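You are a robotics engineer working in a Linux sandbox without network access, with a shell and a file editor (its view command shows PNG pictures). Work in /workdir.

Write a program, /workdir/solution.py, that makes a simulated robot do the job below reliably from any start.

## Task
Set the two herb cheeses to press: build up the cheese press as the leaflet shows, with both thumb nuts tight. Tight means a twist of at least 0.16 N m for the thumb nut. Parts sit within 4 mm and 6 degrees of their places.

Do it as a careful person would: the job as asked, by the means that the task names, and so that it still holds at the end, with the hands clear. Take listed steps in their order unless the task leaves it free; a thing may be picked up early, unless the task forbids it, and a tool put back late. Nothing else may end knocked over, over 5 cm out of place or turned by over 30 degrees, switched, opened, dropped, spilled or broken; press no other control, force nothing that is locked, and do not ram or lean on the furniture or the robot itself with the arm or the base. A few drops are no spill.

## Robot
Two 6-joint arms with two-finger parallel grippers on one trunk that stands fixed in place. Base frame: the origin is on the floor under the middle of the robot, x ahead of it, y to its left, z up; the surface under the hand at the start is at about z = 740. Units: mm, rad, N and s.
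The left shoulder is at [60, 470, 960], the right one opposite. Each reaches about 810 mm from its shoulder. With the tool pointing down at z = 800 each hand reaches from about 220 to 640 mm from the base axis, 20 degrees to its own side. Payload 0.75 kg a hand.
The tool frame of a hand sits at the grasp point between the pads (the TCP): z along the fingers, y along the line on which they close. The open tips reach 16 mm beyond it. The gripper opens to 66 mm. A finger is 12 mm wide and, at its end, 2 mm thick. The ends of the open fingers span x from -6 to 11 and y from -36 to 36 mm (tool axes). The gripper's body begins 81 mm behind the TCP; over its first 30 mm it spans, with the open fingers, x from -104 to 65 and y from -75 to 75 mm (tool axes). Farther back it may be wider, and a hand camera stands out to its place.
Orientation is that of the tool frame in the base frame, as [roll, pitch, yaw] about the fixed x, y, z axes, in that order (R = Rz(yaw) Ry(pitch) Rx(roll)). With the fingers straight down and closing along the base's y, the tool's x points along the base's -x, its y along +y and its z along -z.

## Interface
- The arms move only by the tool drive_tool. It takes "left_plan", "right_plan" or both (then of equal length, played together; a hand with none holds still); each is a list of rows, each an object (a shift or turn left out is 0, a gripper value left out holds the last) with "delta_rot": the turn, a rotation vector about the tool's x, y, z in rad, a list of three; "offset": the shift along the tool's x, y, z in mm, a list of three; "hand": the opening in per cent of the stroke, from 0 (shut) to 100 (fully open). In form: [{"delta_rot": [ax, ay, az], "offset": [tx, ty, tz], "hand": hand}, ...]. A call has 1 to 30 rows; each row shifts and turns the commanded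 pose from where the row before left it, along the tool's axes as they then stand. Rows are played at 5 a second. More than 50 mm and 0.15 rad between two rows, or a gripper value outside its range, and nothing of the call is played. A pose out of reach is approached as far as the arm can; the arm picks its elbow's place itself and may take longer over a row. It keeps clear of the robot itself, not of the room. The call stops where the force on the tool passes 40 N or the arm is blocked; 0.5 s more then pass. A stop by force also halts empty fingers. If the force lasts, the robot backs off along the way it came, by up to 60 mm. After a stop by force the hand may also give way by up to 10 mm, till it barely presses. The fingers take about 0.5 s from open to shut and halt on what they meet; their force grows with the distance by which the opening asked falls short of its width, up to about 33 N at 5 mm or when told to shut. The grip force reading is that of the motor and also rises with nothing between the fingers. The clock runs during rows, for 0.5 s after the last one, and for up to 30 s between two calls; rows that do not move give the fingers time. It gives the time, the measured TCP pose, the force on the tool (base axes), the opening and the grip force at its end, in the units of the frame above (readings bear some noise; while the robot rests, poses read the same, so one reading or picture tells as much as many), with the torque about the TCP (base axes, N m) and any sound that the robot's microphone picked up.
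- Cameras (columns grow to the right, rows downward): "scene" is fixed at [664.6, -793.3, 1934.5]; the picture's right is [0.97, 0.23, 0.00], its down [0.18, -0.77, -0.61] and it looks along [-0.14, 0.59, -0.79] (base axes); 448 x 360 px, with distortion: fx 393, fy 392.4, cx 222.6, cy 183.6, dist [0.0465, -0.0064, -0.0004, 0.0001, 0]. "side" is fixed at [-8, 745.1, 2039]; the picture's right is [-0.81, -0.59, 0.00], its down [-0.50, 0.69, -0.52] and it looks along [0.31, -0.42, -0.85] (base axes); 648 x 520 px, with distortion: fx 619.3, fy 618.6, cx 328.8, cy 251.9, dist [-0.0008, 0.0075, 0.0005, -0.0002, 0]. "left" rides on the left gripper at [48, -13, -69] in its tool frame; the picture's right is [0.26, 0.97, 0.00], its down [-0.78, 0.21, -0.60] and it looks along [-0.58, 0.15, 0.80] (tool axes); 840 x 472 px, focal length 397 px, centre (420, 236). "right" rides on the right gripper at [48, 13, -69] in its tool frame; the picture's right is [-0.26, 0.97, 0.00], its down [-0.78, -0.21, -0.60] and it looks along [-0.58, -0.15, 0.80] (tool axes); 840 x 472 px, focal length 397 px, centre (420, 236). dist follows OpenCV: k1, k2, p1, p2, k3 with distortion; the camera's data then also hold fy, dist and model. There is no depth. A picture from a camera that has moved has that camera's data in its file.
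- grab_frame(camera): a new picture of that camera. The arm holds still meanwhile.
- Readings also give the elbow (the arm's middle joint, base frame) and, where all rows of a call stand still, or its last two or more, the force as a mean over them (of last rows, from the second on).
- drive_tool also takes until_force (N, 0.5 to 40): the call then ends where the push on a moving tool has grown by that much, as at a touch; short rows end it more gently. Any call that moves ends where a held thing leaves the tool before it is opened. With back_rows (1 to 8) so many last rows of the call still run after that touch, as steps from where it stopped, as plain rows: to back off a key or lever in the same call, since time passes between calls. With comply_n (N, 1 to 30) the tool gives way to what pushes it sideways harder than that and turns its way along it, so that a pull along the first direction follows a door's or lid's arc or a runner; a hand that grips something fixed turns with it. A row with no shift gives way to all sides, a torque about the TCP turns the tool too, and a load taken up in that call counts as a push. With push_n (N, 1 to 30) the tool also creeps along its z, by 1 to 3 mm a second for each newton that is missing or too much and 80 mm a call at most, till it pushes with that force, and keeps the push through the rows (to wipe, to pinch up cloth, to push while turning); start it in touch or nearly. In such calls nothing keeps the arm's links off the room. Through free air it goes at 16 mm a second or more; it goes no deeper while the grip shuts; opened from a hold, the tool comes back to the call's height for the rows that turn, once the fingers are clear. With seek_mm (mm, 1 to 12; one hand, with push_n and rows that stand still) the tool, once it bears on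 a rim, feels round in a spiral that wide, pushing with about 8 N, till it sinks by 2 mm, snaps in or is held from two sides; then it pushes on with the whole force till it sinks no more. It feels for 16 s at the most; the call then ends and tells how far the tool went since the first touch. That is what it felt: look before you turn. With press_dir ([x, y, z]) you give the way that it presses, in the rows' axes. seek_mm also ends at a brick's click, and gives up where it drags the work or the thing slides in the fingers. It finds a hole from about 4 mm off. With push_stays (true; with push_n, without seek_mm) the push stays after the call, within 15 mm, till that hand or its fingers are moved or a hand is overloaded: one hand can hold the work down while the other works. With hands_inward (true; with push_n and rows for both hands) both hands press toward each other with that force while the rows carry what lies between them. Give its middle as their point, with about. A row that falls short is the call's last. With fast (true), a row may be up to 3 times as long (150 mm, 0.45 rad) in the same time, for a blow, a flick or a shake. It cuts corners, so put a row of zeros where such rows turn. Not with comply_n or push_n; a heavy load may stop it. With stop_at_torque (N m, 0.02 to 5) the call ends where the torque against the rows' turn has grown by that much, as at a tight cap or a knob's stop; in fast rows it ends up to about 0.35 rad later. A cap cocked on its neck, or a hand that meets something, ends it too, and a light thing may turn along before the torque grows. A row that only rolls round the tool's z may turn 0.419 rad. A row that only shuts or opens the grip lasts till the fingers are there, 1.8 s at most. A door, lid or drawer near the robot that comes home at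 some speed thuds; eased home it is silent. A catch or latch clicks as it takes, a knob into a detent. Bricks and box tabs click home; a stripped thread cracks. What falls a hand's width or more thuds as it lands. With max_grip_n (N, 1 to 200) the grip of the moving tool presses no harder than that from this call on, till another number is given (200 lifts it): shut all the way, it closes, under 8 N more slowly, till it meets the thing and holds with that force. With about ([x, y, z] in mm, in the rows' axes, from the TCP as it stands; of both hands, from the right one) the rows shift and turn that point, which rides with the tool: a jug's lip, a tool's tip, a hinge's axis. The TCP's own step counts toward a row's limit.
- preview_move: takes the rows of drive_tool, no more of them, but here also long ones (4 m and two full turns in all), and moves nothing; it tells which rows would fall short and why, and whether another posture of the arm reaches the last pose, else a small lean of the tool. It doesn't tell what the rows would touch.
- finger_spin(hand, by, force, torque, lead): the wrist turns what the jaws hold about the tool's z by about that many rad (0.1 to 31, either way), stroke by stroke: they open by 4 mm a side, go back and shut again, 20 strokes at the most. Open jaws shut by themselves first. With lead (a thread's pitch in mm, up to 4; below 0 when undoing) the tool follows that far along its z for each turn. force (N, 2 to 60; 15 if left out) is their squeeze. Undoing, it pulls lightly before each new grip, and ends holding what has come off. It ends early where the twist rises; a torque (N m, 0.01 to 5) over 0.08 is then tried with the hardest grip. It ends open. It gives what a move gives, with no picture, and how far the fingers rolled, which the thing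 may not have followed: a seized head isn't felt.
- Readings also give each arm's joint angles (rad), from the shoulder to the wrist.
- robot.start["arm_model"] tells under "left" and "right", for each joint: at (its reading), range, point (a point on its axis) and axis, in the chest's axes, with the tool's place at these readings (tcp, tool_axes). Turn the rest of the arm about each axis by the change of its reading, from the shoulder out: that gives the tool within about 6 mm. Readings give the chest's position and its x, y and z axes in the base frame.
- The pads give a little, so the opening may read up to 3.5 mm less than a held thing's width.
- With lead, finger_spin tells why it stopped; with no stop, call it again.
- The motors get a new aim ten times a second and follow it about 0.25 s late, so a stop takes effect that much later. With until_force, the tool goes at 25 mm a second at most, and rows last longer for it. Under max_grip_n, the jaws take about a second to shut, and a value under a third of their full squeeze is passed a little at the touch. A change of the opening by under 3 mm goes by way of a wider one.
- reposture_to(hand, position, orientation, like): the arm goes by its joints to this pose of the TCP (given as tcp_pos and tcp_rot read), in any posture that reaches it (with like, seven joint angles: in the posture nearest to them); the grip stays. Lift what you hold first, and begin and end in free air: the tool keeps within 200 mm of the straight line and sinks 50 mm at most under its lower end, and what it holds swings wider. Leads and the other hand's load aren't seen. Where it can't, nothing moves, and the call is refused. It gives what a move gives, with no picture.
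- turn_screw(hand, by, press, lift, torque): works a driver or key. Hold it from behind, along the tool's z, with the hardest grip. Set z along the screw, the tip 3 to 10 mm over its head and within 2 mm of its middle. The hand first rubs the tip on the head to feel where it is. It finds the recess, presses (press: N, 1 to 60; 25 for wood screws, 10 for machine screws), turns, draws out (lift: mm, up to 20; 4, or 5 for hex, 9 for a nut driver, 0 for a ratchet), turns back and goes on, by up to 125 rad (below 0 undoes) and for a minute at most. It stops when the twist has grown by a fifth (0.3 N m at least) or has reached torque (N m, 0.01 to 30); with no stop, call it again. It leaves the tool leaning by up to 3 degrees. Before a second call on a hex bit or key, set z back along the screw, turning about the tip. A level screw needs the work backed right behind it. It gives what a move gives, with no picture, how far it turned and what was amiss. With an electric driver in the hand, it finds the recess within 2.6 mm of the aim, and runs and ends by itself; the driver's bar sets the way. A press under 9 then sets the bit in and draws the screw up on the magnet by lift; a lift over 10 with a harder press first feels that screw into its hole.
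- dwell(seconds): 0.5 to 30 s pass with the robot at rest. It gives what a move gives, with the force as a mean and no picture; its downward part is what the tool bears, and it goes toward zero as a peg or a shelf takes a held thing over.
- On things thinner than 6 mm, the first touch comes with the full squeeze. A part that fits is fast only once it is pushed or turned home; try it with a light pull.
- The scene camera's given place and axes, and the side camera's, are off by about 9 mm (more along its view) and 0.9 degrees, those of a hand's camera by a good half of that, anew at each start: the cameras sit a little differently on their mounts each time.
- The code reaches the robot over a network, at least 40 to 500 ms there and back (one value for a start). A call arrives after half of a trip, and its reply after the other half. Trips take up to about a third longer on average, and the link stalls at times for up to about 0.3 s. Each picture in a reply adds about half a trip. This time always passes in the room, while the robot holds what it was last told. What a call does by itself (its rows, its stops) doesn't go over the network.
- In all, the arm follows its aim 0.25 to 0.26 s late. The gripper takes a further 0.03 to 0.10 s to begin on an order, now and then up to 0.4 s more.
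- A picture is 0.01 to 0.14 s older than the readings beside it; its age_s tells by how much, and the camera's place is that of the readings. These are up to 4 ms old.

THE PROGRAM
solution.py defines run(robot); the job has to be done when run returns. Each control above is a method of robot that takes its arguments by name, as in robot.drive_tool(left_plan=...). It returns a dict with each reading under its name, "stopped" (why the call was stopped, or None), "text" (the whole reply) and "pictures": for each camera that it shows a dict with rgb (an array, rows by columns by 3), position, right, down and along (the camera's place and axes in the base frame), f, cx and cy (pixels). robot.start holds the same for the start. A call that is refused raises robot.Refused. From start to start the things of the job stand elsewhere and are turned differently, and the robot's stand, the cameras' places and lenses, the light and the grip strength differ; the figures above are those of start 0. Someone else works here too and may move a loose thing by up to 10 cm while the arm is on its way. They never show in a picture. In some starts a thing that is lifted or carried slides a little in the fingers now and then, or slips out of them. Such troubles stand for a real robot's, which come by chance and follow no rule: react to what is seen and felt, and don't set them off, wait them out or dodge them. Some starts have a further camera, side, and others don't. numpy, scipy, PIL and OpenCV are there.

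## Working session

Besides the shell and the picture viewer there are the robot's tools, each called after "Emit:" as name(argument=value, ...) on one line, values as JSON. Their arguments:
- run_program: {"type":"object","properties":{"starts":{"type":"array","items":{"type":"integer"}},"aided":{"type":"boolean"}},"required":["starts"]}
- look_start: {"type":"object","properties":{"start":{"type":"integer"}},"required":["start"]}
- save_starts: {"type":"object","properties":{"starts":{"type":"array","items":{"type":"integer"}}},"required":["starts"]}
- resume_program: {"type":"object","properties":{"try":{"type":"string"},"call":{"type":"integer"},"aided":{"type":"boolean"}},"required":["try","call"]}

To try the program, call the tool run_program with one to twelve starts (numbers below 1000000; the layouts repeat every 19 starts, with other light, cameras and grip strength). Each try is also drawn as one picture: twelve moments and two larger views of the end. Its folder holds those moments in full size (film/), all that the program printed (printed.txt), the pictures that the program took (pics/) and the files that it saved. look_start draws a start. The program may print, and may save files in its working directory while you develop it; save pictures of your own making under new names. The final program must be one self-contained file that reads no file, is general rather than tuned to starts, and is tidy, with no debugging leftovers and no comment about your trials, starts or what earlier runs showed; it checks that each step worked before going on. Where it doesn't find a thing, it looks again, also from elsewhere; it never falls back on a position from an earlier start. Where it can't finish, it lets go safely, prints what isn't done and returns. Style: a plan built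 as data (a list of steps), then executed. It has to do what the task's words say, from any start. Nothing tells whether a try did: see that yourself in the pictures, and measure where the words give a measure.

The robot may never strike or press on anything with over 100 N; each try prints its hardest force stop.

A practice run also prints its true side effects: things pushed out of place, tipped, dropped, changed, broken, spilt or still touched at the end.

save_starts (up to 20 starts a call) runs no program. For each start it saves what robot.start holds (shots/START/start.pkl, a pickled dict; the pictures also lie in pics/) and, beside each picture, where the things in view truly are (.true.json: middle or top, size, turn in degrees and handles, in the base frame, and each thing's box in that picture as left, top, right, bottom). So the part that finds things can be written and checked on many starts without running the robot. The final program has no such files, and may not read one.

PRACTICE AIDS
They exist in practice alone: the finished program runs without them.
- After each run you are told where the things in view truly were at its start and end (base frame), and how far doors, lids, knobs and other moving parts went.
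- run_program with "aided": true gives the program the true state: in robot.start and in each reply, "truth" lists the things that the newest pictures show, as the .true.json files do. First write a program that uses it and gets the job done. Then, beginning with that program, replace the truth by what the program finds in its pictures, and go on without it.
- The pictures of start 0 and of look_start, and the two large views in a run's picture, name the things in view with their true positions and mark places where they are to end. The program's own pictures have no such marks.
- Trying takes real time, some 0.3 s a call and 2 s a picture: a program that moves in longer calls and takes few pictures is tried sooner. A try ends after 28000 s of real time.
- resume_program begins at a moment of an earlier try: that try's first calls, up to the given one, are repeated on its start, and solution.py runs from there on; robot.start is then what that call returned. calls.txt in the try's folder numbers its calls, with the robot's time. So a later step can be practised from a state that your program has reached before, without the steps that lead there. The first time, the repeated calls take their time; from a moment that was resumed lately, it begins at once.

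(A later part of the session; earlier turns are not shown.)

Emit:
run_program(starts=[2,19,20,3,4,6,7,9,10,15,16,12], aided=true)

```text
start 2: the program ran to its end; ended at 2020 s after 1301 calls; force stops 0; side effects: none; picture: runs/032_start2/film.png
truly, at the start (base frame, mm): cheese press base middle [322.0, -69.0, 830.0], turned 2.0 degrees; whey tray middle [378.0, 300.0, 751.0], turned 69.0 degrees; draining grid middle [510.0, 138.0, 757.0], turned -92.0 degrees; pressing bar middle [624.0, -358.0, 748.0], turned 93.0 degrees; cheese mould middle [313.0, 81.0, 770.0], turned 16.0 degrees; herb cheese middle [494.0, -463.0, 763.0], turned -91.0 degrees; wooden follower middle [564.0, -163.0, 760.0], turned 104.0 degrees; press spring middle [304.0, -210.0, 758.0], turned 123.0 degrees; brass washer middle [245.0, -245.0, 743.0], turned -165.0 degrees; cheese mould middle [576.0, 458.0, 770.0], turned -37.0 degrees; herb cheese middle [388.0, -473.0, 763.0], turned -148.0 degrees; wooden follower middle [596.0, 1.0, 760.0], turned 160.0 degrees; press spring middle [627.0, -177.0, 758.0], turned -103.0 degrees; brass washer middle [397.0, -605.0, 743.0], turned -79.0 degrees; thumb nut middle [698.0, -388.0, 749.0], turned 11.0 degrees; thumb nut middle [550.0, -246.0, 749.0], turned 49.0 degrees
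truly, at the end (base frame, mm): cheese press base middle [322.0, -69.0, 830.0], turned 2.0 degrees; whey tray middle [322.0, -69.0, 764.0], turned 2.0 degrees; draining grid middle [323.0, -71.0, 774.0], turned -178.0 degrees; pressing bar middle [322.0, -68.0, 864.0], turned 2.0 degrees; cheese mould middle [281.0, -73.0, 792.0], turned 14.0 degrees; herb cheese middle [364.0, -69.0, 789.0], turned -67.0 degrees; wooden follower middle [281.0, -72.0, 832.0], turned 167.0 degrees; press spring middle [216.0, -72.0, 882.0], turned 148.0 degrees; brass washer middle [245.0, -245.0, 743.0], turned -165.0 degrees; cheese mould middle [365.0, -69.0, 792.0], turned -65.0 degrees; herb cheese middle [280.0, -73.0, 789.0], turned -12.0 degrees; wooden follower middle [364.0, -69.0, 832.0], turned 111.0 degrees; press spring middle [246.0, 59.0, 758.0], turned -2.0 degrees; brass washer middle [397.0, -605.0, 743.0], turned -79.0 degrees; thumb nut middle [698.0, -388.0, 749.0], turned 11.0 degrees; thumb nut middle [550.0, -246.0, 749.0], turned 49.0 degrees
Setback while trying to fit the first mould: the mould is not where it was
Setback while trying to fit the bar: the bar is not where it was
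Setback while trying to fit the bar: the bar is not where it was
Setback while trying to fit the bar: the bar is not where it was
Setback while trying to fit the bar: the bar has turned too far in the fingers
Setback while trying to fit the bar: the bar has turned too far in the fingers
Setback while trying to fit the first spring: the spring sits askew
Setback while trying to fit the first spring: the spring does not go into its place
Setback while trying to fit the first spring: the spring does not go into its place
Setback while trying to fit the first spring: the press is not where it was
Setback while trying to fit the first spring: the press is not where it was
Setback while trying to fit the first spring: the press is not where it was
Setback while trying to fit the first spring: the press is not where it was
Setback while trying to fit the first spring: the press is not where it was
Not done: fit the first spring; fit the second spring; fit the first washer; fit the second washer; fit the first nut; fit the second nut; tighten the first nut; tighten the second nut

start 19: the program ran to its end; ended at 2278 s after 1424 calls; force stops 0; side effects: none; picture: runs/032_start19/film.png
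truly, at the start (base frame, mm): cheese press base middle [462.0, 111.0, 830.0], turned -88.0 degrees; whey tray middle [377.0, 380.0, 751.0], turned 116.0 degrees; draining grid middle [556.0, 411.0, 757.0], turned -84.0 degrees; pressing bar middle [660.0, -122.0, 748.0], turned -93.0 degrees; cheese mould middle [711.0, 325.0, 770.0], turned -90.0 degrees; herb cheese middle [627.0, 200.0, 763.0], turned -71.0 degrees; wooden follower middle [449.0, -313.0, 760.0], turned -93.0 degrees; press spring middle [671.0, -397.0, 758.0], turned -148.0 degrees; brass washer middle [288.0, -54.0, 743.0], turned -68.0 degrees; cheese mould middle [417.0, 582.0, 770.0], turned 97.0 degrees; herb cheese middle [559.0, -118.0, 763.0], turned 107.0 degrees; wooden follower middle [599.0, 77.0, 760.0], turned 92.0 degrees; press spring middle [615.0, -278.0, 758.0], turned 55.0 degrees; brass washer middle [693.0, -294.0, 743.0], turned -138.0 degrees; thumb nut middle [599.0, 10.0, 749.0], turned -102.0 degrees; thumb nut middle [285.0, -253.0, 749.0], turned 118.0 degrees
truly, at the end (base frame, mm): cheese press base middle [461.0, 110.0, 830.0], turned -86.0 degrees; whey tray middle [462.0, 109.0, 764.0], turned 94.0 degrees; draining grid middle [464.0, 107.0, 774.0], turned -86.0 degrees; pressing bar middle [461.0, 109.0, 860.0], turned -86.0 degrees; cheese mould middle [460.0, 150.0, 792.0], turned -1.0 degrees; herb cheese middle [466.0, 63.0, 789.0], turned -90.0 degrees; wooden follower middle [460.0, 149.0, 832.0], turned -17.0 degrees; press spring middle [467.0, 5.0, 886.0], turned -96.0 degrees; brass washer middle [467.0, 5.0, 907.0], turned -18.0 degrees; cheese mould middle [467.0, 64.0, 792.0], turned 42.0 degrees; herb cheese middle [458.0, 149.0, 789.0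], turned 173.0 degrees; wooden follower middle [467.0, 64.0, 832.0], turned 95.0 degrees; press spring middle [454.0, 213.0, 886.0], turned 117.0 degrees; brass washer middle [455.0, 215.0, 907.0], turned -82.0 degrees; thumb nut middle [455.0, 215.0, 920.0], turned -72.0 degrees; thumb nut middle [468.0, 5.0, 920.0], turned -59.0 degrees
Setback while trying to fit the tray: the left arm stopped short (stopped in row 11 (left hand): the held thing left the tool; the commanded pose is now the measured one)
Setback while trying to fit the tray: the tray does not go into its place
Setback while trying to fit the second washer: the washer is not where it was
The first nut is tight: 0.25 N m beyond its free run.
The second nut is tight: 0.25 N m beyond its free run.
The cheeses are set to press.

start 20: the program ran to its end; ended at 1085 s after 507 calls; force stops 0; side effects: none; picture: runs/032_start20/film.png
truly, at the start (base frame, mm): cheese press base middle [371.0, 10.0, 830.0], turned -3.0 degrees; whey tray middle [381.0, 242.0, 751.0], turned 147.0 degrees; draining grid middle [556.0, 197.0, 757.0], turned 95.0 degrees; pressing bar middle [604.0, -75.0, 748.0], turned -65.0 degrees; cheese mould middle [427.0, 437.0, 770.0], turned -177.0 degrees; herb cheese middle [328.0, -133.0, 763.0], turned 129.0 degrees; wooden follower middle [606.0, -442.0, 760.0], turned -77.0 degrees; press spring middle [410.0, -498.0, 758.0], turned 25.0 degrees; brass washer middle [568.0, -544.0, 743.0], turned -34.0 degrees; cheese mould middle [634.0, 409.0, 770.0], turned -53.0 degrees; herb cheese middle [622.0, -320.0, 763.0], turned -96.0 degrees; wooden follower middle [726.0, -421.0, 760.0], turned 172.0 degrees; press spring middle [534.0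, -300.0, 758.0], turned -108.0 degrees; brass washer middle [356.0, -539.0, 743.0], turned -116.0 degrees; thumb nut middle [370.0, -319.0, 749.0], turned -57.0 degrees; thumb nut middle [545.0, -357.0, 749.0], turned -119.0 degrees
truly, at the end (base frame, mm): cheese press base middle [371.0, 10.0, 830.0], turned -3.0 degrees; whey tray middle [371.0, 9.0, 764.0], turned -3.0 degrees; draining grid middle [373.0, 7.0, 774.0], turned -3.0 degrees; pressing bar middle [604.0, -75.0, 748.0], turned -65.0 degrees; cheese mould middle [416.0, 6.0, 792.0], turned 150.0 degrees; herb cheese middle [328.0, 8.0, 789.0], turned -135.0 degrees; wooden follower middle [329.0, 9.0, 832.0], turned 17.0 degrees; press spring middle [410.0, -498.0, 758.0], turned 25.0 degrees; brass washer middle [568.0, -544.0, 743.0], turned -34.0 degrees; cheese mould middle [329.0, 9.0, 792.0], turned -176.0 degrees; herb cheese middle [416.0, 6.0, 789.0], turned -48.0 degrees; wooden follower middle [416.0, 7.0, 832.0], turned -136.0 degrees; press spring middle [534.0, -300.0, 758.0], turned -108.0 degrees; brass washer middle [356.0, -539.0, 743.0], turned -116.0 degrees; thumb nut middle [370.0, -319.0, 749.0], turned -57.0 degrees; thumb nut middle [545.0, -357.0, 749.0], turned -119.0 degrees
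Setback while trying to fit the bar: no arm can bring the bar to its place
Setback while trying to fit the bar: no arm can bring the bar to its place
Setback while trying to fit the bar: no arm can bring the bar to its place
Setback while trying to fit the bar: no arm can bring the bar to its place
Setback while trying to fit the bar: no arm can bring the bar to its place
Setback while trying to fit the bar: no arm can bring the bar to its place
Setback while trying to fit the bar: no arm can bring the bar to its place
Setback while trying to fit the bar: no arm can bring the bar to its place
Not done: fit the bar; fit the first spring; fit the second spring; fit the first washer; fit the second washer; fit the first nut; fit the second nut; tighten the first nut; tighten the second nut

start 3: the program ran to its end; ended at 3079 s after 1701 calls; force stops 0; side effects: cp cheese1 is still touched; picture: runs/032_start3/film.png
truly, at the start (base frame, mm): cheese press base middle [437.0, -115.0, 830.0], turned -163.0 degrees; whey tray middle [383.0, 125.0, 751.0], turned -95.0 degrees; draining grid middle [588.0, 87.0, 757.0], turned 75.0 degrees; pressing bar middle [280.0, -536.0, 748.0], turned -70.0 degrees; cheese mould middle [383.0, 353.0, 770.0], turned 54.0 degrees; herb cheese middle [425.0, -316.0, 771.0], turned 3.0 degrees; wooden follower middle [558.0, -367.0, 760.0], turned -88.0 degrees; press spring middle [725.0, -494.0, 758.0], turned -110.0 degrees; brass washer middle [647.0, -613.0, 743.0], turned 160.0 degrees; cheese mould middle [583.0, 311.0, 770.0], turned 114.0 degrees; herb cheese middle [516.0, -501.0, 763.0], turned 5.0 degrees; wooden follower middle [542.0, -674.0, 760.0], turned -49.0 degrees; press spring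 middle [603.0, -576.0, 758.0], turned -127.0 degrees; brass washer middle [636.0, -261.0, 743.0], turned 41.0 degrees; thumb nut middle [383.0, -561.0, 749.0], turned -34.0 degrees; thumb nut middle [282.0, -265.0, 749.0], turned -29.0 degrees
truly, at the end (base frame, mm): cheese press base middle [437.0, -115.0, 830.0], turned -163.0 degrees; whey tray middle [438.0, -114.0, 764.0], turned -163.0 degrees; draining grid middle [439.0, -114.0, 774.0], turned 16.0 degrees; pressing bar middle [280.0, -536.0, 748.0], turned -70.0 degrees; cheese mould middle [399.0, -125.0, 792.0], turned 140.0 degrees; herb cheese middle [400.0, -125.0, 789.0], turned 16.0 degrees; wooden follower middle [558.0, -367.0, 760.0], turned -88.0 degrees; press spring middle [725.0, -494.0, 758.0], turned -110.0 degrees; brass washer middle [647.0, -613.0, 743.0], turned 160.0 degrees; cheese mould middle [481.0, -103.0, 792.0], turned -35.0 degrees; herb cheese middle [400.0, -124.0, 845.0], turned 74.0 degrees; wooden follower middle [542.0, -674.0, 760.0], turned -49.0 degrees; press spring middle [603.0, -576.0, 758.0], turned -127.0 degrees; brass washer middle [636.0, -261.0, 743.0], turned 41.0 degrees; thumb nut middle [383.0, -561.0, 749.0], turned -34.0 degrees; thumb nut middle [282.0, -265.0, 749.0], turned -29.0 degrees
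the mould is not where it was
Setback while trying to fit the second mould: the mould is not where it was
Setback while trying to fit the second mould: the mould is not where it was
Setback while trying to fit the second mould: the mould is not where it was
Setback while trying to fit the first cheese: the cheese sits askew
Setback while trying to fit the first cheese: the cheese does not go into its place
Setback while trying to fit the first cheese: the cheese does not go into its place
Setback while trying to fit the first cheese: the cheese does not go into its place
Setback while trying to fit the first cheese: the cheese has turned too far in the fingers
Setback while trying to fit the first cheese: the cheese has turned too far in the fingers
Setback while trying to fit the first cheese: the cheese has turned too far in the fingers
Traceback (most recent call last):
  File "solution.py", line 7, in run
    try: sol.run(P)
         ~~~~~~~^^^
  File "/workdir/dev/sol.py", line 1962, in run
    while to_do and persevere(job, to_do[0], setbacks):
                    ~~~~~~~~~^^^^^^^^^^^^^^^^^^^^^^^^^
  File "/workdir/dev/sol.py", line 1949, in persevere
    if step.action(job, *step.details):
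       ~~~~~~~~~~~^^^^^^^^^^^^^^^^^^^^
  File "/workdir/dev/sol.py", line 1783, in fit
    self.bring(arm, thing, lambda: seat() @ rise(drop), tool, entry, slack, 0 if drop else 3)
    ~~~~~~~~~~^^^^^^^^^^^^^^^^^^^^^^^^^^^^^^^^^^^^^^^^^^^^^^^^^^^^^^^^^^^^^^^^^^^^^^^^^^^^^^^
  File "/workdir/dev/sol.py", line 1695, in bring
    self.travel(arm, rise(entry + 35) @ tool_pose())
    ~~~~~~~~~~~^^^^^^^^^^^^^^^^^^^^^^^^^^^^^^^^^^^^^
  File "/workdir/dev/sol.py", line 1480, in travel
    self.move(arm, goal, opening)
    ~~~~~~~~~^^^^^^^^^^^^^^^^^^^^
  File "/workdir/dev/sol.py", line 1490, in move
    arm.follow(route(arm, goal, self.terrain(), load), opening)
    ~~~~~~~~~~^^^^^^^^^^^^^^^^^^^^^^^^^^^^^^^^^^^^^^^^^^^^^^^^^
  File "/workdir/dev/sol.py", line 1297, in follow
    self.send(rows + ([] if opening is None else [jaws(opening)]))
    ~~~~~~~~~^^^^^^^^^^^^^^^^^^^^^^^^^^^^^^^^^^^^^^^^^^^^^^^^^^^^^
  File "/workdir/dev/sol.py", line 1265, in send
    reply = self.robot.drive_tool(**{f"{self.side}_plan": rows[first:first + 30]}, **options)
  File "/workdir/dev/wrap.py", line 13, in g
    if s.n>s.limit or time.time()>s.t0+MAXT: raise KeyboardInterrupt('budget')
                                             ^^^^^^^^^^^^^^^^^^^^^^^^^^^^^^^^^
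KeyboardInterrupt: budget

start 4: the program ran to its end; ended at 2025 s after 1153 calls; force stops 0; side effects: none; picture: runs/032_start4/film.png
truly, at the start (base frame, mm): cheese press base middle [461.0, -50.0, 830.0], turned 42.0 degrees; whey tray middle [401.0, 191.0, 751.0], turned 178.0 degrees; draining grid middle [587.0, 190.0, 757.0], turned -105.0 degrees; pressing bar middle [641.0, -417.0, 748.0], turned 91.0 degrees; cheese mould middle [529.0, 483.0, 770.0], turned -165.0 degrees; herb cheese middle [340.0, -380.0, 763.0], turned 57.0 degrees; wooden follower middle [545.0, -235.0, 760.0], turned -83.0 degrees; press spring middle [657.0, -49.0, 758.0], turned -71.0 degrees; brass washer middle [266.0, -438.0, 743.0], turned 133.0 degrees; cheese mould middle [302.0, 299.0, 770.0], turned -37.0 degrees; herb cheese middle [479.0, -425.0, 763.0], turned -29.0 degrees; wooden follower middle [566.0, -313.0, 760.0], turned 93.0 degrees; press spring middle [697.0, -314.0, 758.0], turned -77.0 degrees; brass washer middle [580.0, -397.0, 743.0], turned 34.0 degrees; thumb nut middle [656.0, -118.0, 749.0], turned -20.0 degrees; thumb nut middle [311.0, -216.0, 749.0], turned 123.0 degrees
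truly, at the end (base frame, mm): cheese press base middle [461.0, -50.0, 830.0], turned 42.0 degrees; whey tray middle [462.0, -49.0, 764.0], turned -139.0 degrees; draining grid middle [465.0, -49.0, 774.0], turned -139.0 degrees; pressing bar middle [462.0, -50.0, 860.0], turned 42.0 degrees; cheese mould middle [498.0, -21.0, 792.0], turned 29.0 degrees; herb cheese middle [498.0, -21.0, 789.0], turned -120.0 degrees; wooden follower middle [497.0, -19.0, 832.0], turned -60.0 degrees; press spring middle [540.0, 21.0, 886.0], turned -63.0 degrees; brass washer middle [540.0, 20.0, 907.0], turned -3.0 degrees; cheese mould middle [434.0, -77.0, 792.0], turned 105.0 degrees; herb cheese middle [433.0, -78.0, 789.0], turned 50.0 degrees; wooden follower middle [434.0, -76.0, 832.0], turned 157.0 degrees; press spring middle [384.0, -119.0, 886.0], turned -37.0 degrees; brass washer middle [383.0, -120.0, 907.0], turned 69.0 degrees; thumb nut middle [539.0, 20.0, 920.0], turned -4.0 degrees; thumb nut middle [383.0, -120.0, 920.0], turned -107.0 degrees
Setback while trying to fit the second spring: the spring is not where it was
Setback while trying to fit the second spring: the spring is not where it was
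The first nut is tight: 0.26 N m beyond its free run.
The second nut is tight: 0.26 N m beyond its free run.
The cheeses are set to press.

start 6: the program ran to its end; ended at 1637 s after 850 calls; force stops 0; side effects: none; picture: runs/032_start6/film.png
truly, at the start (base frame, mm): cheese press base middle [449.0, -55.0, 830.0], turned -98.0 degrees; whey tray middle [356.0, 207.0, 751.0], turned 59.0 degrees; draining grid middle [516.0, 201.0, 757.0], turned -97.0 degrees; pressing bar middle [560.0, -498.0, 748.0], turned 91.0 degrees; cheese mould middle [433.0, 395.0, 770.0], turned 37.0 degrees; herb cheese middle [453.0, -337.0, 771.0], turned -39.0 degrees; wooden follower middle [608.0, -43.0, 760.0], turned -47.0 degrees; press spring middle [426.0, -499.0, 758.0], turned -121.0 degrees; brass washer middle [474.0, -541.0, 743.0], turned 31.0 degrees; cheese mould middle [674.0, 401.0, 770.0], turned -16.0 degrees; herb cheese middle [410.0, -578.0, 763.0], turned 1.0 degrees; wooden follower middle [470.0, -437.0, 760.0], turned 76.0 degrees; press spring middle [355.0, -403.0, 758.0], turned 72.0 degrees; brass washer middle [762.0, -490.0, 743.0], turned 1.0 degrees; thumb nut middle [592.0, -177.0, 749.0], turned -96.0 degrees; thumb nut middle [663.0, -252.0, 749.0], turned -180.0 degrees
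truly, at the end (base frame, mm): cheese press base middle [449.0, -55.0, 830.0], turned -98.0 degrees; whey tray middle [449.0, -56.0, 764.0], turned -98.0 degrees; draining grid middle [451.0, -58.0, 774.0], turned -98.0 degrees; pressing bar middle [448.0, -54.0, 860.0], turned -98.0 degrees; cheese mould middle [445.0, -101.0, 792.0], turned 161.0 degrees; herb cheese middle [444.0, -101.0, 789.0], turned -34.0 degrees; wooden follower middle [459.0, -16.0, 832.0], turned -75.0 degrees; press spring middle [434.0, -159.0, 886.0], turned -79.0 degrees; brass washer middle [474.0, -541.0, 743.0], turned 31.0 degrees; cheese mould middle [458.0, -15.0, 792.0], turned 0.0 degrees; herb cheese middle [458.0, -15.0, 789.0], turned -136.0 degrees; wooden follower middle [446.0, -101.0, 832.0], turned 90.0 degrees; press spring middle [359.0, -356.0, 749.0], turned 9.0 degrees; brass washer middle [762.0, -490.0, 743.0], turned 1.0 degrees; thumb nut middle [592.0, -177.0, 749.0], turned -96.0 degrees; thumb nut middle [663.0, -252.0, 749.0], turned -180.0 degrees
Setback while trying to fit the second spring: the right arm stopped short (stopped in row 15 (right hand): the held thing left the tool; the commanded pose is now the measured one)
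Setback while trying to fit the second spring: no spring was found
Setback while trying to fit the second spring: no spring was found
Setback while trying to fit the second spring: no spring was found
Setback while trying to fit the second spring: no spring was found
Setback while trying to fit the second spring: no spring was found
Setback while trying to fit the second spring: no spring was found
Setback while trying to fit the second spring: no spring was found
Not done: fit the second spring; fit the first washer; fit the second washer; fit the first nut; fit the second nut; tighten the first nut; tighten the second nut

start 7: the program ran to its end; ended at 2375 s after 1701 calls; force stops 0; side effects: cp cheese0 is still touched; picture: runs/032_start7/film.png
truly, at the start (base frame, mm): cheese press base middle [516.0, -60.0, 830.0], turned -86.0 degrees; whey tray middle [361.0, 275.0, 751.0], turned 166.0 degrees; draining grid middle [536.0, 234.0, 757.0], turned -104.0 degrees; pressing bar middle [624.0, -285.0, 748.0], turned -87.0 degrees; cheese mould middle [658.0, 197.0, 770.0], turned -160.0 degrees; herb cheese middle [431.0, -323.0, 771.0], turned 112.0 degrees; wooden follower middle [767.0, -441.0, 760.0], turned 108.0 degrees; press spring middle [413.0, -427.0, 758.0], turned -179.0 degrees; brass washer middle [564.0, -541.0, 743.0], turned 69.0 degrees; cheese mould middle [547.0, 433.0, 770.0], turned 47.0 degrees; herb cheese middle [376.0, -60.0, 763.0], turned -13.0 degrees; wooden follower middle [447.0, -508.0, 760.0], turned -8.0 degrees; press spring middle [705.0, -322.0, 758.0], turned -50.0 degrees; brass washer middle [563.0, -411.0, 743.0], turned 132.0 degrees; thumb nut middle [527.0, -303.0, 749.0], turned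 67.0 degrees; thumb nut middle [344.0, -496.0, 749.0], turned -36.0 degrees
truly, at the end (base frame, mm): cheese press base middle [516.0, -60.0, 830.0], turned -86.0 degrees; whey tray middle [517.0, -59.0, 764.0], turned 94.0 degrees; draining grid middle [518.0, -57.0, 774.0], turned 94.0 degrees; pressing bar middle [624.0, -285.0, 748.0], turned -87.0 degrees; cheese mould middle [516.0, -14.0, 792.0], turned 152.0 degrees; herb cheese middle [515.0, -14.0, 839.0], turned 108.0 degrees; wooden follower middle [767.0, -441.0, 760.0], turned 108.0 degrees; press spring middle [413.0, -427.0, 758.0], turned -179.0 degrees; brass washer middle [564.0, -541.0, 743.0], turned 69.0 degrees; cheese mould middle [522.0, -100.0, 792.0], turned -102.0 degrees; herb cheese middle [517.0, -13.0, 789.0], turned -28.0 degrees; wooden follower middle [447.0, -508.0, 760.0], turned -8.0 degrees; press spring middle [705.0, -322.0, 758.0], turned -50.0 degrees; brass washer middle [563.0, -411.0, 743.0], turned 132.0 degrees; thumb nut middle [527.0, -303.0, 749.0], turned 67.0 degrees; thumb nut middle [344.0, -496.0, 749.0], turned -36.0 degrees
here it was
Setback while trying to fit the first mould: the mould is not where it was
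Setback while trying to fit the first cheese: the cheese did not stay in the press
Setback while trying to fit the first cheese: the cheese does not go into its place
Setback while trying to fit the first cheese: the cheese is not where it was
Setback while trying to fit the first cheese: the cheese does not go into its place
Setback while trying to fit the first cheese: the cheese does not go into its place
Setback while trying to fit the first cheese: the cheese has turned too far in the fingers
Traceback (most recent call last):
  File "solution.py", line 7, in run
    try: sol.run(P)
         ~~~~~~~^^^
  File "/workdir/dev/sol.py", line 1962, in run
    while to_do and persevere(job, to_do[0], setbacks):
                    ~~~~~~~~~^^^^^^^^^^^^^^^^^^^^^^^^^
  File "/workdir/dev/sol.py", line 1949, in persevere
    if step.action(job, *step.details):
       ~~~~~~~~~~~^^^^^^^^^^^^^^^^^^^^
  File "/workdir/dev/sol.py", line 1783, in fit
    self.bring(arm, thing, lambda: seat() @ rise(drop), tool, entry, slack, 0 if drop else 3)
    ~~~~~~~~~~^^^^^^^^^^^^^^^^^^^^^^^^^^^^^^^^^^^^^^^^^^^^^^^^^^^^^^^^^^^^^^^^^^^^^^^^^^^^^^^
  File "/workdir/dev/sol.py", line 1712, in bring
    short = arm.lower(tool_pose(), probes, short + 3, slack, beyond, feel=True)
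  File "/workdir/dev/sol.py", line 1351, in lower
    self.steer(goal, probes.mean(0), step, 0.5 if not lined_up else 1 if height > gate - 9 else 2)
    ~~~~~~~~~~^^^^^^^^^^^^^^^^^^^^^^^^^^^^^^^^^^^^^^^^^^^^^^^^^^^^^^^^^^^^^^^^^^^^^^^^^^^^^^^^^^^^
  File "/workdir/dev/sol.py", line 1323, in steer
    self.nudge(frame(shift) @ about(apply(pose, point), axes @ (0.7 * turn * (abs(turn) > 0.008))))
    ~~~~~~~~~~^^^^^^^^^^^^^^^^^^^^^^^^^^^^^^^^^^^^^^^^^^^^^^^^^^^^^^^^^^^^^^^^^^^^^^^^^^^^^^^^^^^^^
  File "/workdir/dev/sol.py", line 1315, in nudge
    self.send(self.rows_to([aim + sense * np.maximum(0, 0.004 - sense * (self.aim - self.joints))], pace=12))
    ~~~~~~~~~^^^^^^^^^^^^^^^^^^^^^^^^^^^^^^^^^^^^^^^^^^^^^^^^^^^^^^^^^^^^^^^^^^^^^^^^^^^^^^^^^^^^^^^^^^^^^^^^
  File "/workdir/dev/sol.py", line 1265, in send
    reply = self.robot.drive_tool(**{f"{self.side}_plan": rows[first:first + 30]}, **options)
  File "/workdir/dev/wrap.py", line 13, in g
    if s.n>s.limit or time.time()>s.t0+MAXT: raise KeyboardInterrupt('budget')
                                             ^^^^^^^^^^^^^^^^^^^^^^^^^^^^^^^^^
KeyboardInterrupt: budget

start 9: the program ran to its end; ended at 1165 s after 403 calls; force stops 0; side effects: none; picture: runs/032_start9/film.png
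truly, at the start (base frame, mm): cheese press base middle [383.0, -60.0, 830.0], turned 8.0 degrees; whey tray middle [347.0, 130.0, 751.0], turned 47.0 degrees; draining grid middle [650.0, 312.0, 757.0], turned -84.0 degrees; pressing bar middle [634.0, -321.0, 748.0], turned -90.0 degrees; cheese mould middle [602.0, 132.0, 770.0], turned 103.0 degrees; herb cheese middle [631.0, 18.0, 763.0], turned -77.0 degrees; wooden follower middle [314.0, -356.0, 760.0], turned -93.0 degrees; press spring middle [534.0, -342.0, 758.0], turned -88.0 degrees; brass washer middle [578.0, -373.0, 743.0], turned 90.0 degrees; cheese mould middle [400.0, 411.0, 770.0], turned -82.0 degrees; herb cheese middle [537.0, -244.0, 763.0], turned 106.0 degrees; wooden follower middle [704.0, -484.0, 760.0], turned 61.0 degrees; press spring middle [371.0, -382.0, 758.0], turned -114.0 degrees; brass washer middle [705.0, -347.0, 743.0], turned 55.0 degrees; thumb nut middle [541.0, -466.0, 749.0], turned -86.0 degrees; thumb nut middle [457.0, -495.0, 749.0], turned -62.0 degrees
truly, at the end (base frame, mm): cheese press base middle [383.0, -60.0, 830.0], turned 8.0 degrees; whey tray middle [386.0, -60.0, 769.0], turned 9.0 degrees; draining grid middle [650.0, 312.0, 757.0], turned -84.0 degrees; pressing bar middle [634.0, -321.0, 748.0], turned -90.0 degrees; cheese mould middle [602.0, 132.0, 770.0], turned 103.0 degrees; herb cheese middle [631.0, 18.0, 763.0], turned -77.0 degrees; wooden follower middle [314.0, -356.0, 760.0], turned -93.0 degrees; press spring middle [534.0, -342.0, 758.0], turned -88.0 degrees; brass washer middle [578.0, -373.0, 743.0], turned 90.0 degrees; cheese mould middle [400.0, 411.0, 770.0], turned -82.0 degrees; herb cheese middle [537.0, -244.0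, 763.0], turned 106.0 degrees; wooden follower middle [704.0, -484.0, 760.0], turned 61.0 degrees; press spring middle [371.0, -382.0, 758.0], turned -114.0 degrees; brass washer middle [705.0, -347.0, 743.0], turned 55.0 degrees; thumb nut middle [541.0, -466.0, 749.0], turned -86.0 degrees; thumb nut middle [457.0, -495.0, 749.0], turned -62.0 degrees
Setback while trying to find the parts: the press's base was not found
Setback while trying to fit the tray: the left arm stopped short (stopped in row 1 (left hand): the held thing left the tool; the commanded pose is now the measured one)
Setback while trying to fit the tray: no tray was found
Setback while trying to fit the tray: no tray was found
Setback while trying to fit the tray: no tray was found
Setback while trying to fit the tray: no tray was found
Setback while trying to fit the tray: no tray was found
Setback while trying to fit the tray: no arm can bring the tray to its place
Setback while trying to fit the tray: no tray was found
Not done: fit the tray; fit the grid; fit the first mould; fit the second mould; fit the first cheese; fit the second cheese; fit the first follower; fit the second follower; make room for the last parts; fit the bar; fit the first spring; fit the second spring; fit the first washer; fit the second washer; fit the first nut; fit the second nut; tighten the first nut; tighten the second nut

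start 10: the program ran to its end; ended at 2025 s after 1188 calls; force stops 0; side effects: none; picture: runs/032_start10/film.png
truly, at the start (base frame, mm): cheese press base middle [363.0, -53.0, 830.0], turned 179.0 degrees; whey tray middle [506.0, 149.0, 751.0], turned -90.0 degrees; draining grid middle [654.0, 50.0, 757.0], turned -58.0 degrees; pressing bar middle [622.0, -462.0, 748.0], turned -89.0 degrees; cheese mould middle [377.0, 174.0, 770.0], turned 108.0 degrees; herb cheese middle [715.0, -128.0, 763.0], turned -147.0 degrees; wooden follower middle [658.0, -254.0, 760.0], turned -77.0 degrees; press spring middle [719.0, -291.0, 758.0], turned 10.0 degrees; brass washer middle [436.0, -542.0, 743.0], turned -25.0 degrees; cheese mould middle [678.0, 389.0, 770.0], turned -37.0 degrees; herb cheese middle [462.0, -188.0, 763.0], turned -106.0 degrees; wooden follower middle [615.0, -125.0, 760.0], turned 75.0 degrees; press spring middle [429.0, -592.0, 758.0], turned 2.0 degrees; brass washer middle [533.0, -469.0, 743.0], turned -82.0 degrees; thumb nut middle [651.0, -645.0, 749.0], turned 71.0 degrees; thumb nut middle [307.0, -249.0, 749.0], turned 48.0 degrees
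truly, at the end (base frame, mm): cheese press base middle [362.0, -56.0, 830.0], turned 180.0 degrees; whey tray middle [363.0, -56.0, 764.0], turned 0.0 degrees; draining grid middle [365.0, -58.0, 774.0], turned 180.0 degrees; pressing bar middle [363.0, -55.0, 860.0], turned -180.0 degrees; cheese mould middle [323.0, -57.0, 792.0], turned 13.0 degrees; herb cheese middle [408.0, -58.0, 789.0], turned 160.0 degrees; wooden follower middle [324.0, -56.0, 832.0], turned -13.0 degrees; press spring middle [259.0, -56.0, 886.0], turned 57.0 degrees; brass washer middle [467.0, -56.0, 907.0], turned -108.0 degrees; cheese mould middle [408.0, -58.0, 792.0], turned -67.0 degrees; herb cheese middle [324.0, -56.0, 789.0], turned -103.0 degrees; wooden follower middle [407.0, -58.0, 832.0], turned 97.0 degrees; press spring middle [468.0, -55.0, 886.0], turned -72.0 degrees; brass washer middle [258.0, -55.0, 907.0], turned -8.0 degrees; thumb nut middle [467.0, -56.0, 920.0], turned 133.0 degrees; thumb nut middle [257.0, -55.0, 920.0], turned 26.0 degrees
Setback while trying to tighten the first nut: the right hand does not settle around the nut
The first nut is tight: 0.26 N m beyond its free run.
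The second nut is tight: 0.28 N m beyond its free run.
The cheeses are set to press.

start 15: the program ran to its end; ended at 727 s after 349 calls; force stops 0; side effects: none; picture: runs/032_start15/film.png
truly, at the start (base frame, mm): cheese press base middle [402.0, 43.0, 830.0], turned 171.0 degrees; whey tray middle [445.0, 196.0, 751.0], turned 8.0 degrees; draining grid middle [628.0, 214.0, 757.0], turned -100.0 degrees; pressing bar middle [736.0, -383.0, 748.0], turned -115.0 degrees; cheese mould middle [539.0, 427.0, 770.0], turned -105.0 degrees; herb cheese middle [643.0, 11.0, 763.0], turned 124.0 degrees; wooden follower middle [507.0, -101.0, 760.0], turned 117.0 degrees; press spring middle [424.0, -408.0, 758.0], turned -128.0 degrees; brass washer middle [607.0, -351.0, 743.0], turned -130.0 degrees; cheese mould middle [425.0, 361.0, 770.0], turned -86.0 degrees; herb cheese middle [294.0, -154.0, 763.0], turned -175.0 degrees; wooden follower middle [538.0, -280.0, 760.0], turned 96.0 degrees; press spring middle [662.0, -199.0, 758.0], turned -92.0 degrees; brass washer middle [374.0, -335.0, 743.0], turned -118.0 degrees; thumb nut middle [289.0, -426.0, 749.0], turned 20.0 degrees; thumb nut middle [499.0, -519.0, 749.0], turned -80.0 degrees
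truly, at the end (base frame, mm): cheese press base middle [402.0, 43.0, 830.0], turned 171.0 degrees; whey tray middle [403.0, 43.0, 764.0], turned 171.0 degrees; draining grid middle [405.0, 40.0, 774.0], turned 171.0 degrees; pressing bar middle [736.0, -383.0, 748.0], turned -115.0 degrees; cheese mould middle [363.0, 47.0, 792.0], turned 121.0 degrees; herb cheese middle [450.0, 34.0, 789.0], turned -179.0 degrees; wooden follower middle [507.0, -101.0, 760.0], turned 117.0 degrees; press spring middle [424.0, -408.0, 758.0], turned -128.0 degrees; brass washer middle [607.0, -351.0, 743.0], turned -130.0 degrees; cheese mould middle [448.0, 34.0, 792.0], turned -132.0 degrees; herb cheese middle [364.0, 48.0, 789.0], turned 52.0 degrees; wooden follower middle [538.0, -280.0, 760.0], turned 96.0 degrees; press spring middle [662.0, -199.0, 758.0], turned -92.0 degrees; brass washer middle [374.0, -335.0, 743.0], turned -118.0 degrees; thumb nut middle [289.0, -426.0, 749.0], turned 20.0 degrees; thumb nut middle [499.0, -519.0, 749.0], turned -80.0 degrees
Setback while trying to fit the second cheese: the cheese sits askew
Setback while trying to fit the second cheese: no arm can bring the cheese to its place
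Setback while trying to fit the second cheese: no arm can bring the cheese to its place
Setback while trying to fit the second cheese: no arm can bring the cheese to its place
Setback while trying to fit the second cheese: no arm can bring the cheese to its place
Setback while trying to fit the second cheese: no arm can bring the cheese to its place
Setback while trying to fit the second cheese: no arm can bring the cheese to its place
Setback while trying to fit the second cheese: no arm can bring the cheese to its place
Not done: fit the second cheese; fit the first follower; fit the second follower; make room for the last parts; fit the bar; fit the first spring; fit the second spring; fit the first washer; fit the second washer; fit the first nut; fit the second nut; tighten the first nut; tighten the second nut

start 16: the program ran to its end; ended at 2093 s after 1174 calls; force stops 0; side effects: none; picture: runs/032_start16/film.png
truly, at the start (base frame, mm): cheese press base middle [446.0, -102.0, 830.0], turned 11.0 degrees; whey tray middle [472.0, 146.0, 751.0], turned 129.0 degrees; draining grid middle [723.0, 253.0, 757.0], turned 20.0 degrees; pressing bar middle [736.0, -345.0, 748.0], turned 13.0 degrees; cheese mould middle [613.0, 83.0, 770.0], turned 94.0 degrees; herb cheese middle [355.0, -312.0, 763.0], turned 145.0 degrees; wooden follower middle [289.0, -489.0, 760.0], turned -83.0 degrees; press spring middle [572.0, -525.0, 758.0], turned 135.0 degrees; brass washer middle [300.0, -387.0, 743.0], turned -86.0 degrees; cheese mould middle [565.0, 416.0, 770.0], turned -38.0 degrees; herb cheese middle [510.0, -279.0, 767.0], turned 105.0 degrees; wooden follower middle [629.0, -3.0, 760.0], turned 107.0 degrees; press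 spring middle [521.0, -370.0, 758.0], turned -1.0 degrees; brass washer middle [630.0, -478.0, 743.0], turned 67.0 degrees; thumb nut middle [601.0, -241.0, 749.0], turned -31.0 degrees; thumb nut middle [519.0, -483.0, 749.0], turned -51.0 degrees
truly, at the end (base frame, mm): cheese press base middle [445.0, -103.0, 830.0], turned 10.0 degrees; whey tray middle [446.0, -103.0, 764.0], turned 10.0 degrees; draining grid middle [448.0, -105.0, 774.0], turned 9.0 degrees; pressing bar middle [445.0, -102.0, 860.0], turned 10.0 degrees; cheese mould middle [489.0, -99.0, 792.0], turned 85.0 degrees; herb cheese middle [407.0, -111.0, 789.0], turned -176.0 degrees; wooden follower middle [407.0, -110.0, 832.0], turned -8.0 degrees; press spring middle [342.0, -122.0, 886.0], turned -164.0 degrees; brass washer middle [342.0, -122.0, 907.0], turned -52.0 degrees; cheese mould middle [406.0, -111.0, 792.0], turned 137.0 degrees; herb cheese middle [490.0, -98.0, 789.0], turned 140.0 degrees; wooden follower middle [489.0, -100.0, 832.0], turned 76.0 degrees; press spring middle [548.0, -85.0, 886.0], turned -108.0 degrees; brass washer middle [548.0, -84.0, 907.0], turned 113.0 degrees; thumb nut middle [549.0, -85.0, 920.0], turned -22.0 degrees; thumb nut middle [342.0, -122.0, 920.0], turned 103.0 degrees
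The first nut is tight: 0.25 N m beyond its free run.
The second nut is tight: 0.24 N m beyond its free run.
The cheeses are set to press.

start 12: the program ran to its end; ended at 1368 s after 763 calls; force stops 0; side effects: none; picture: runs/032_start12/film.png
truly, at the start (base frame, mm): cheese press base middle [499.0, -37.0, 830.0], turned -88.0 degrees; whey tray middle [325.0, 241.0, 751.0], turned -107.0 degrees; draining grid middle [644.0, 235.0, 757.0], turned 170.0 degrees; pressing bar middle [625.0, -279.0, 748.0], turned -83.0 degrees; cheese mould middle [502.0, 186.0, 770.0], turned -31.0 degrees; herb cheese middle [640.0, -95.0, 763.0], turned 53.0 degrees; wooden follower middle [547.0, -221.0, 760.0], turned -104.0 degrees; press spring middle [581.0, -457.0, 758.0], turned 149.0 degrees; brass washer middle [433.0, -435.0, 743.0], turned 131.0 degrees; cheese mould middle [567.0, 372.0, 770.0], turned -112.0 degrees; herb cheese middle [368.0, 69.0, 763.0], turned -16.0 degrees; wooden follower middle [327.0, -512.0, 760.0], turned -138.0 degrees; press spring middle [558.0, -353.0, 758.0], turned -140.0 degrees; brass washer middle [613.0, -577.0, 743.0], turned 145.0 degrees; thumb nut middle [341.0, -378.0, 749.0], turned 103.0 degrees; thumb nut middle [633.0, -473.0, 749.0], turned -77.0 degrees
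truly, at the end (base frame, mm): cheese press base middle [499.0, -37.0, 830.0], turned -88.0 degrees; whey tray middle [500.0, -36.0, 764.0], turned -88.0 degrees; draining grid middle [502.0, -37.0, 774.0], turned -88.0 degrees; pressing bar middle [625.0, -279.0, 748.0], turned -83.0 degrees; cheese mould middle [500.0, 5.0, 792.0], turned 101.0 degrees; herb cheese middle [640.0, -95.0, 763.0], turned 53.0 degrees; wooden follower middle [547.0, -221.0, 760.0], turned -104.0 degrees; press spring middle [581.0, -457.0, 758.0], turned 149.0 degrees; brass washer middle [433.0, -435.0, 743.0], turned 131.0 degrees; cheese mould middle [647.0, 359.0, 770.0], turned -100.0 degrees; herb cheese middle [368.0, 69.0, 763.0], turned -16.0 degrees; wooden follower middle [327.0, -512.0, 760.0], turned -138.0 degrees; press spring middle [558.0, -353.0, 758.0], turned -140.0 degrees; brass washer middle [613.0, -577.0, 743.0], turned 145.0 degrees; thumb nut middle [341.0, -378.0, 749.0], turned 103.0 degrees; thumb nut middle [633.0, -473.0, 749.0], turned -77.0 degrees
Setback while trying to fit the grid: the grid does not go into its place
Setback while trying to fit the grid: the grid does not go into its place
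Setback while trying to fit the grid: the grid does not go into its place
Setback while trying to fit the grid: the press is not where it was
Setback while trying to fit the grid: the press is not where it was
Setback while trying to fit the second mould: the left arm stopped short (stopped in row 11 (left hand): the held thing left the tool; the commanded pose is now the measured one)
Setback while trying to fit the second mould: the mould is not where it was
Setback while trying to fit the second mould: the mould is not where it was
Setback while trying to fit the second mould: the mould is not where it was
Setback while trying to fit the second mould: the mould is not where it was
Setback while trying to fit the second mould: the mould is not where it was
Setback while trying to fit the second mould: the mould is not where it was
Setback while trying to fit the second mould: the mould is not where it was
Not done: fit the second mould; fit the first cheese; fit the second cheese; fit the first follower; fit the second follower; make room for the last parts; fit the bar; fit the first spring; fit the second spring; fit the first washer; fit the second washer; fit the first nut; fit the second nut; tighten the first nut; tighten the second nut
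```

```bash
awk 'NR%6==0' /tmp/mon.txt | paste - - - - -
```

```text
awk: fatal: cannot open file `/tmp/mon.txt' for reading: No such file or directory
```

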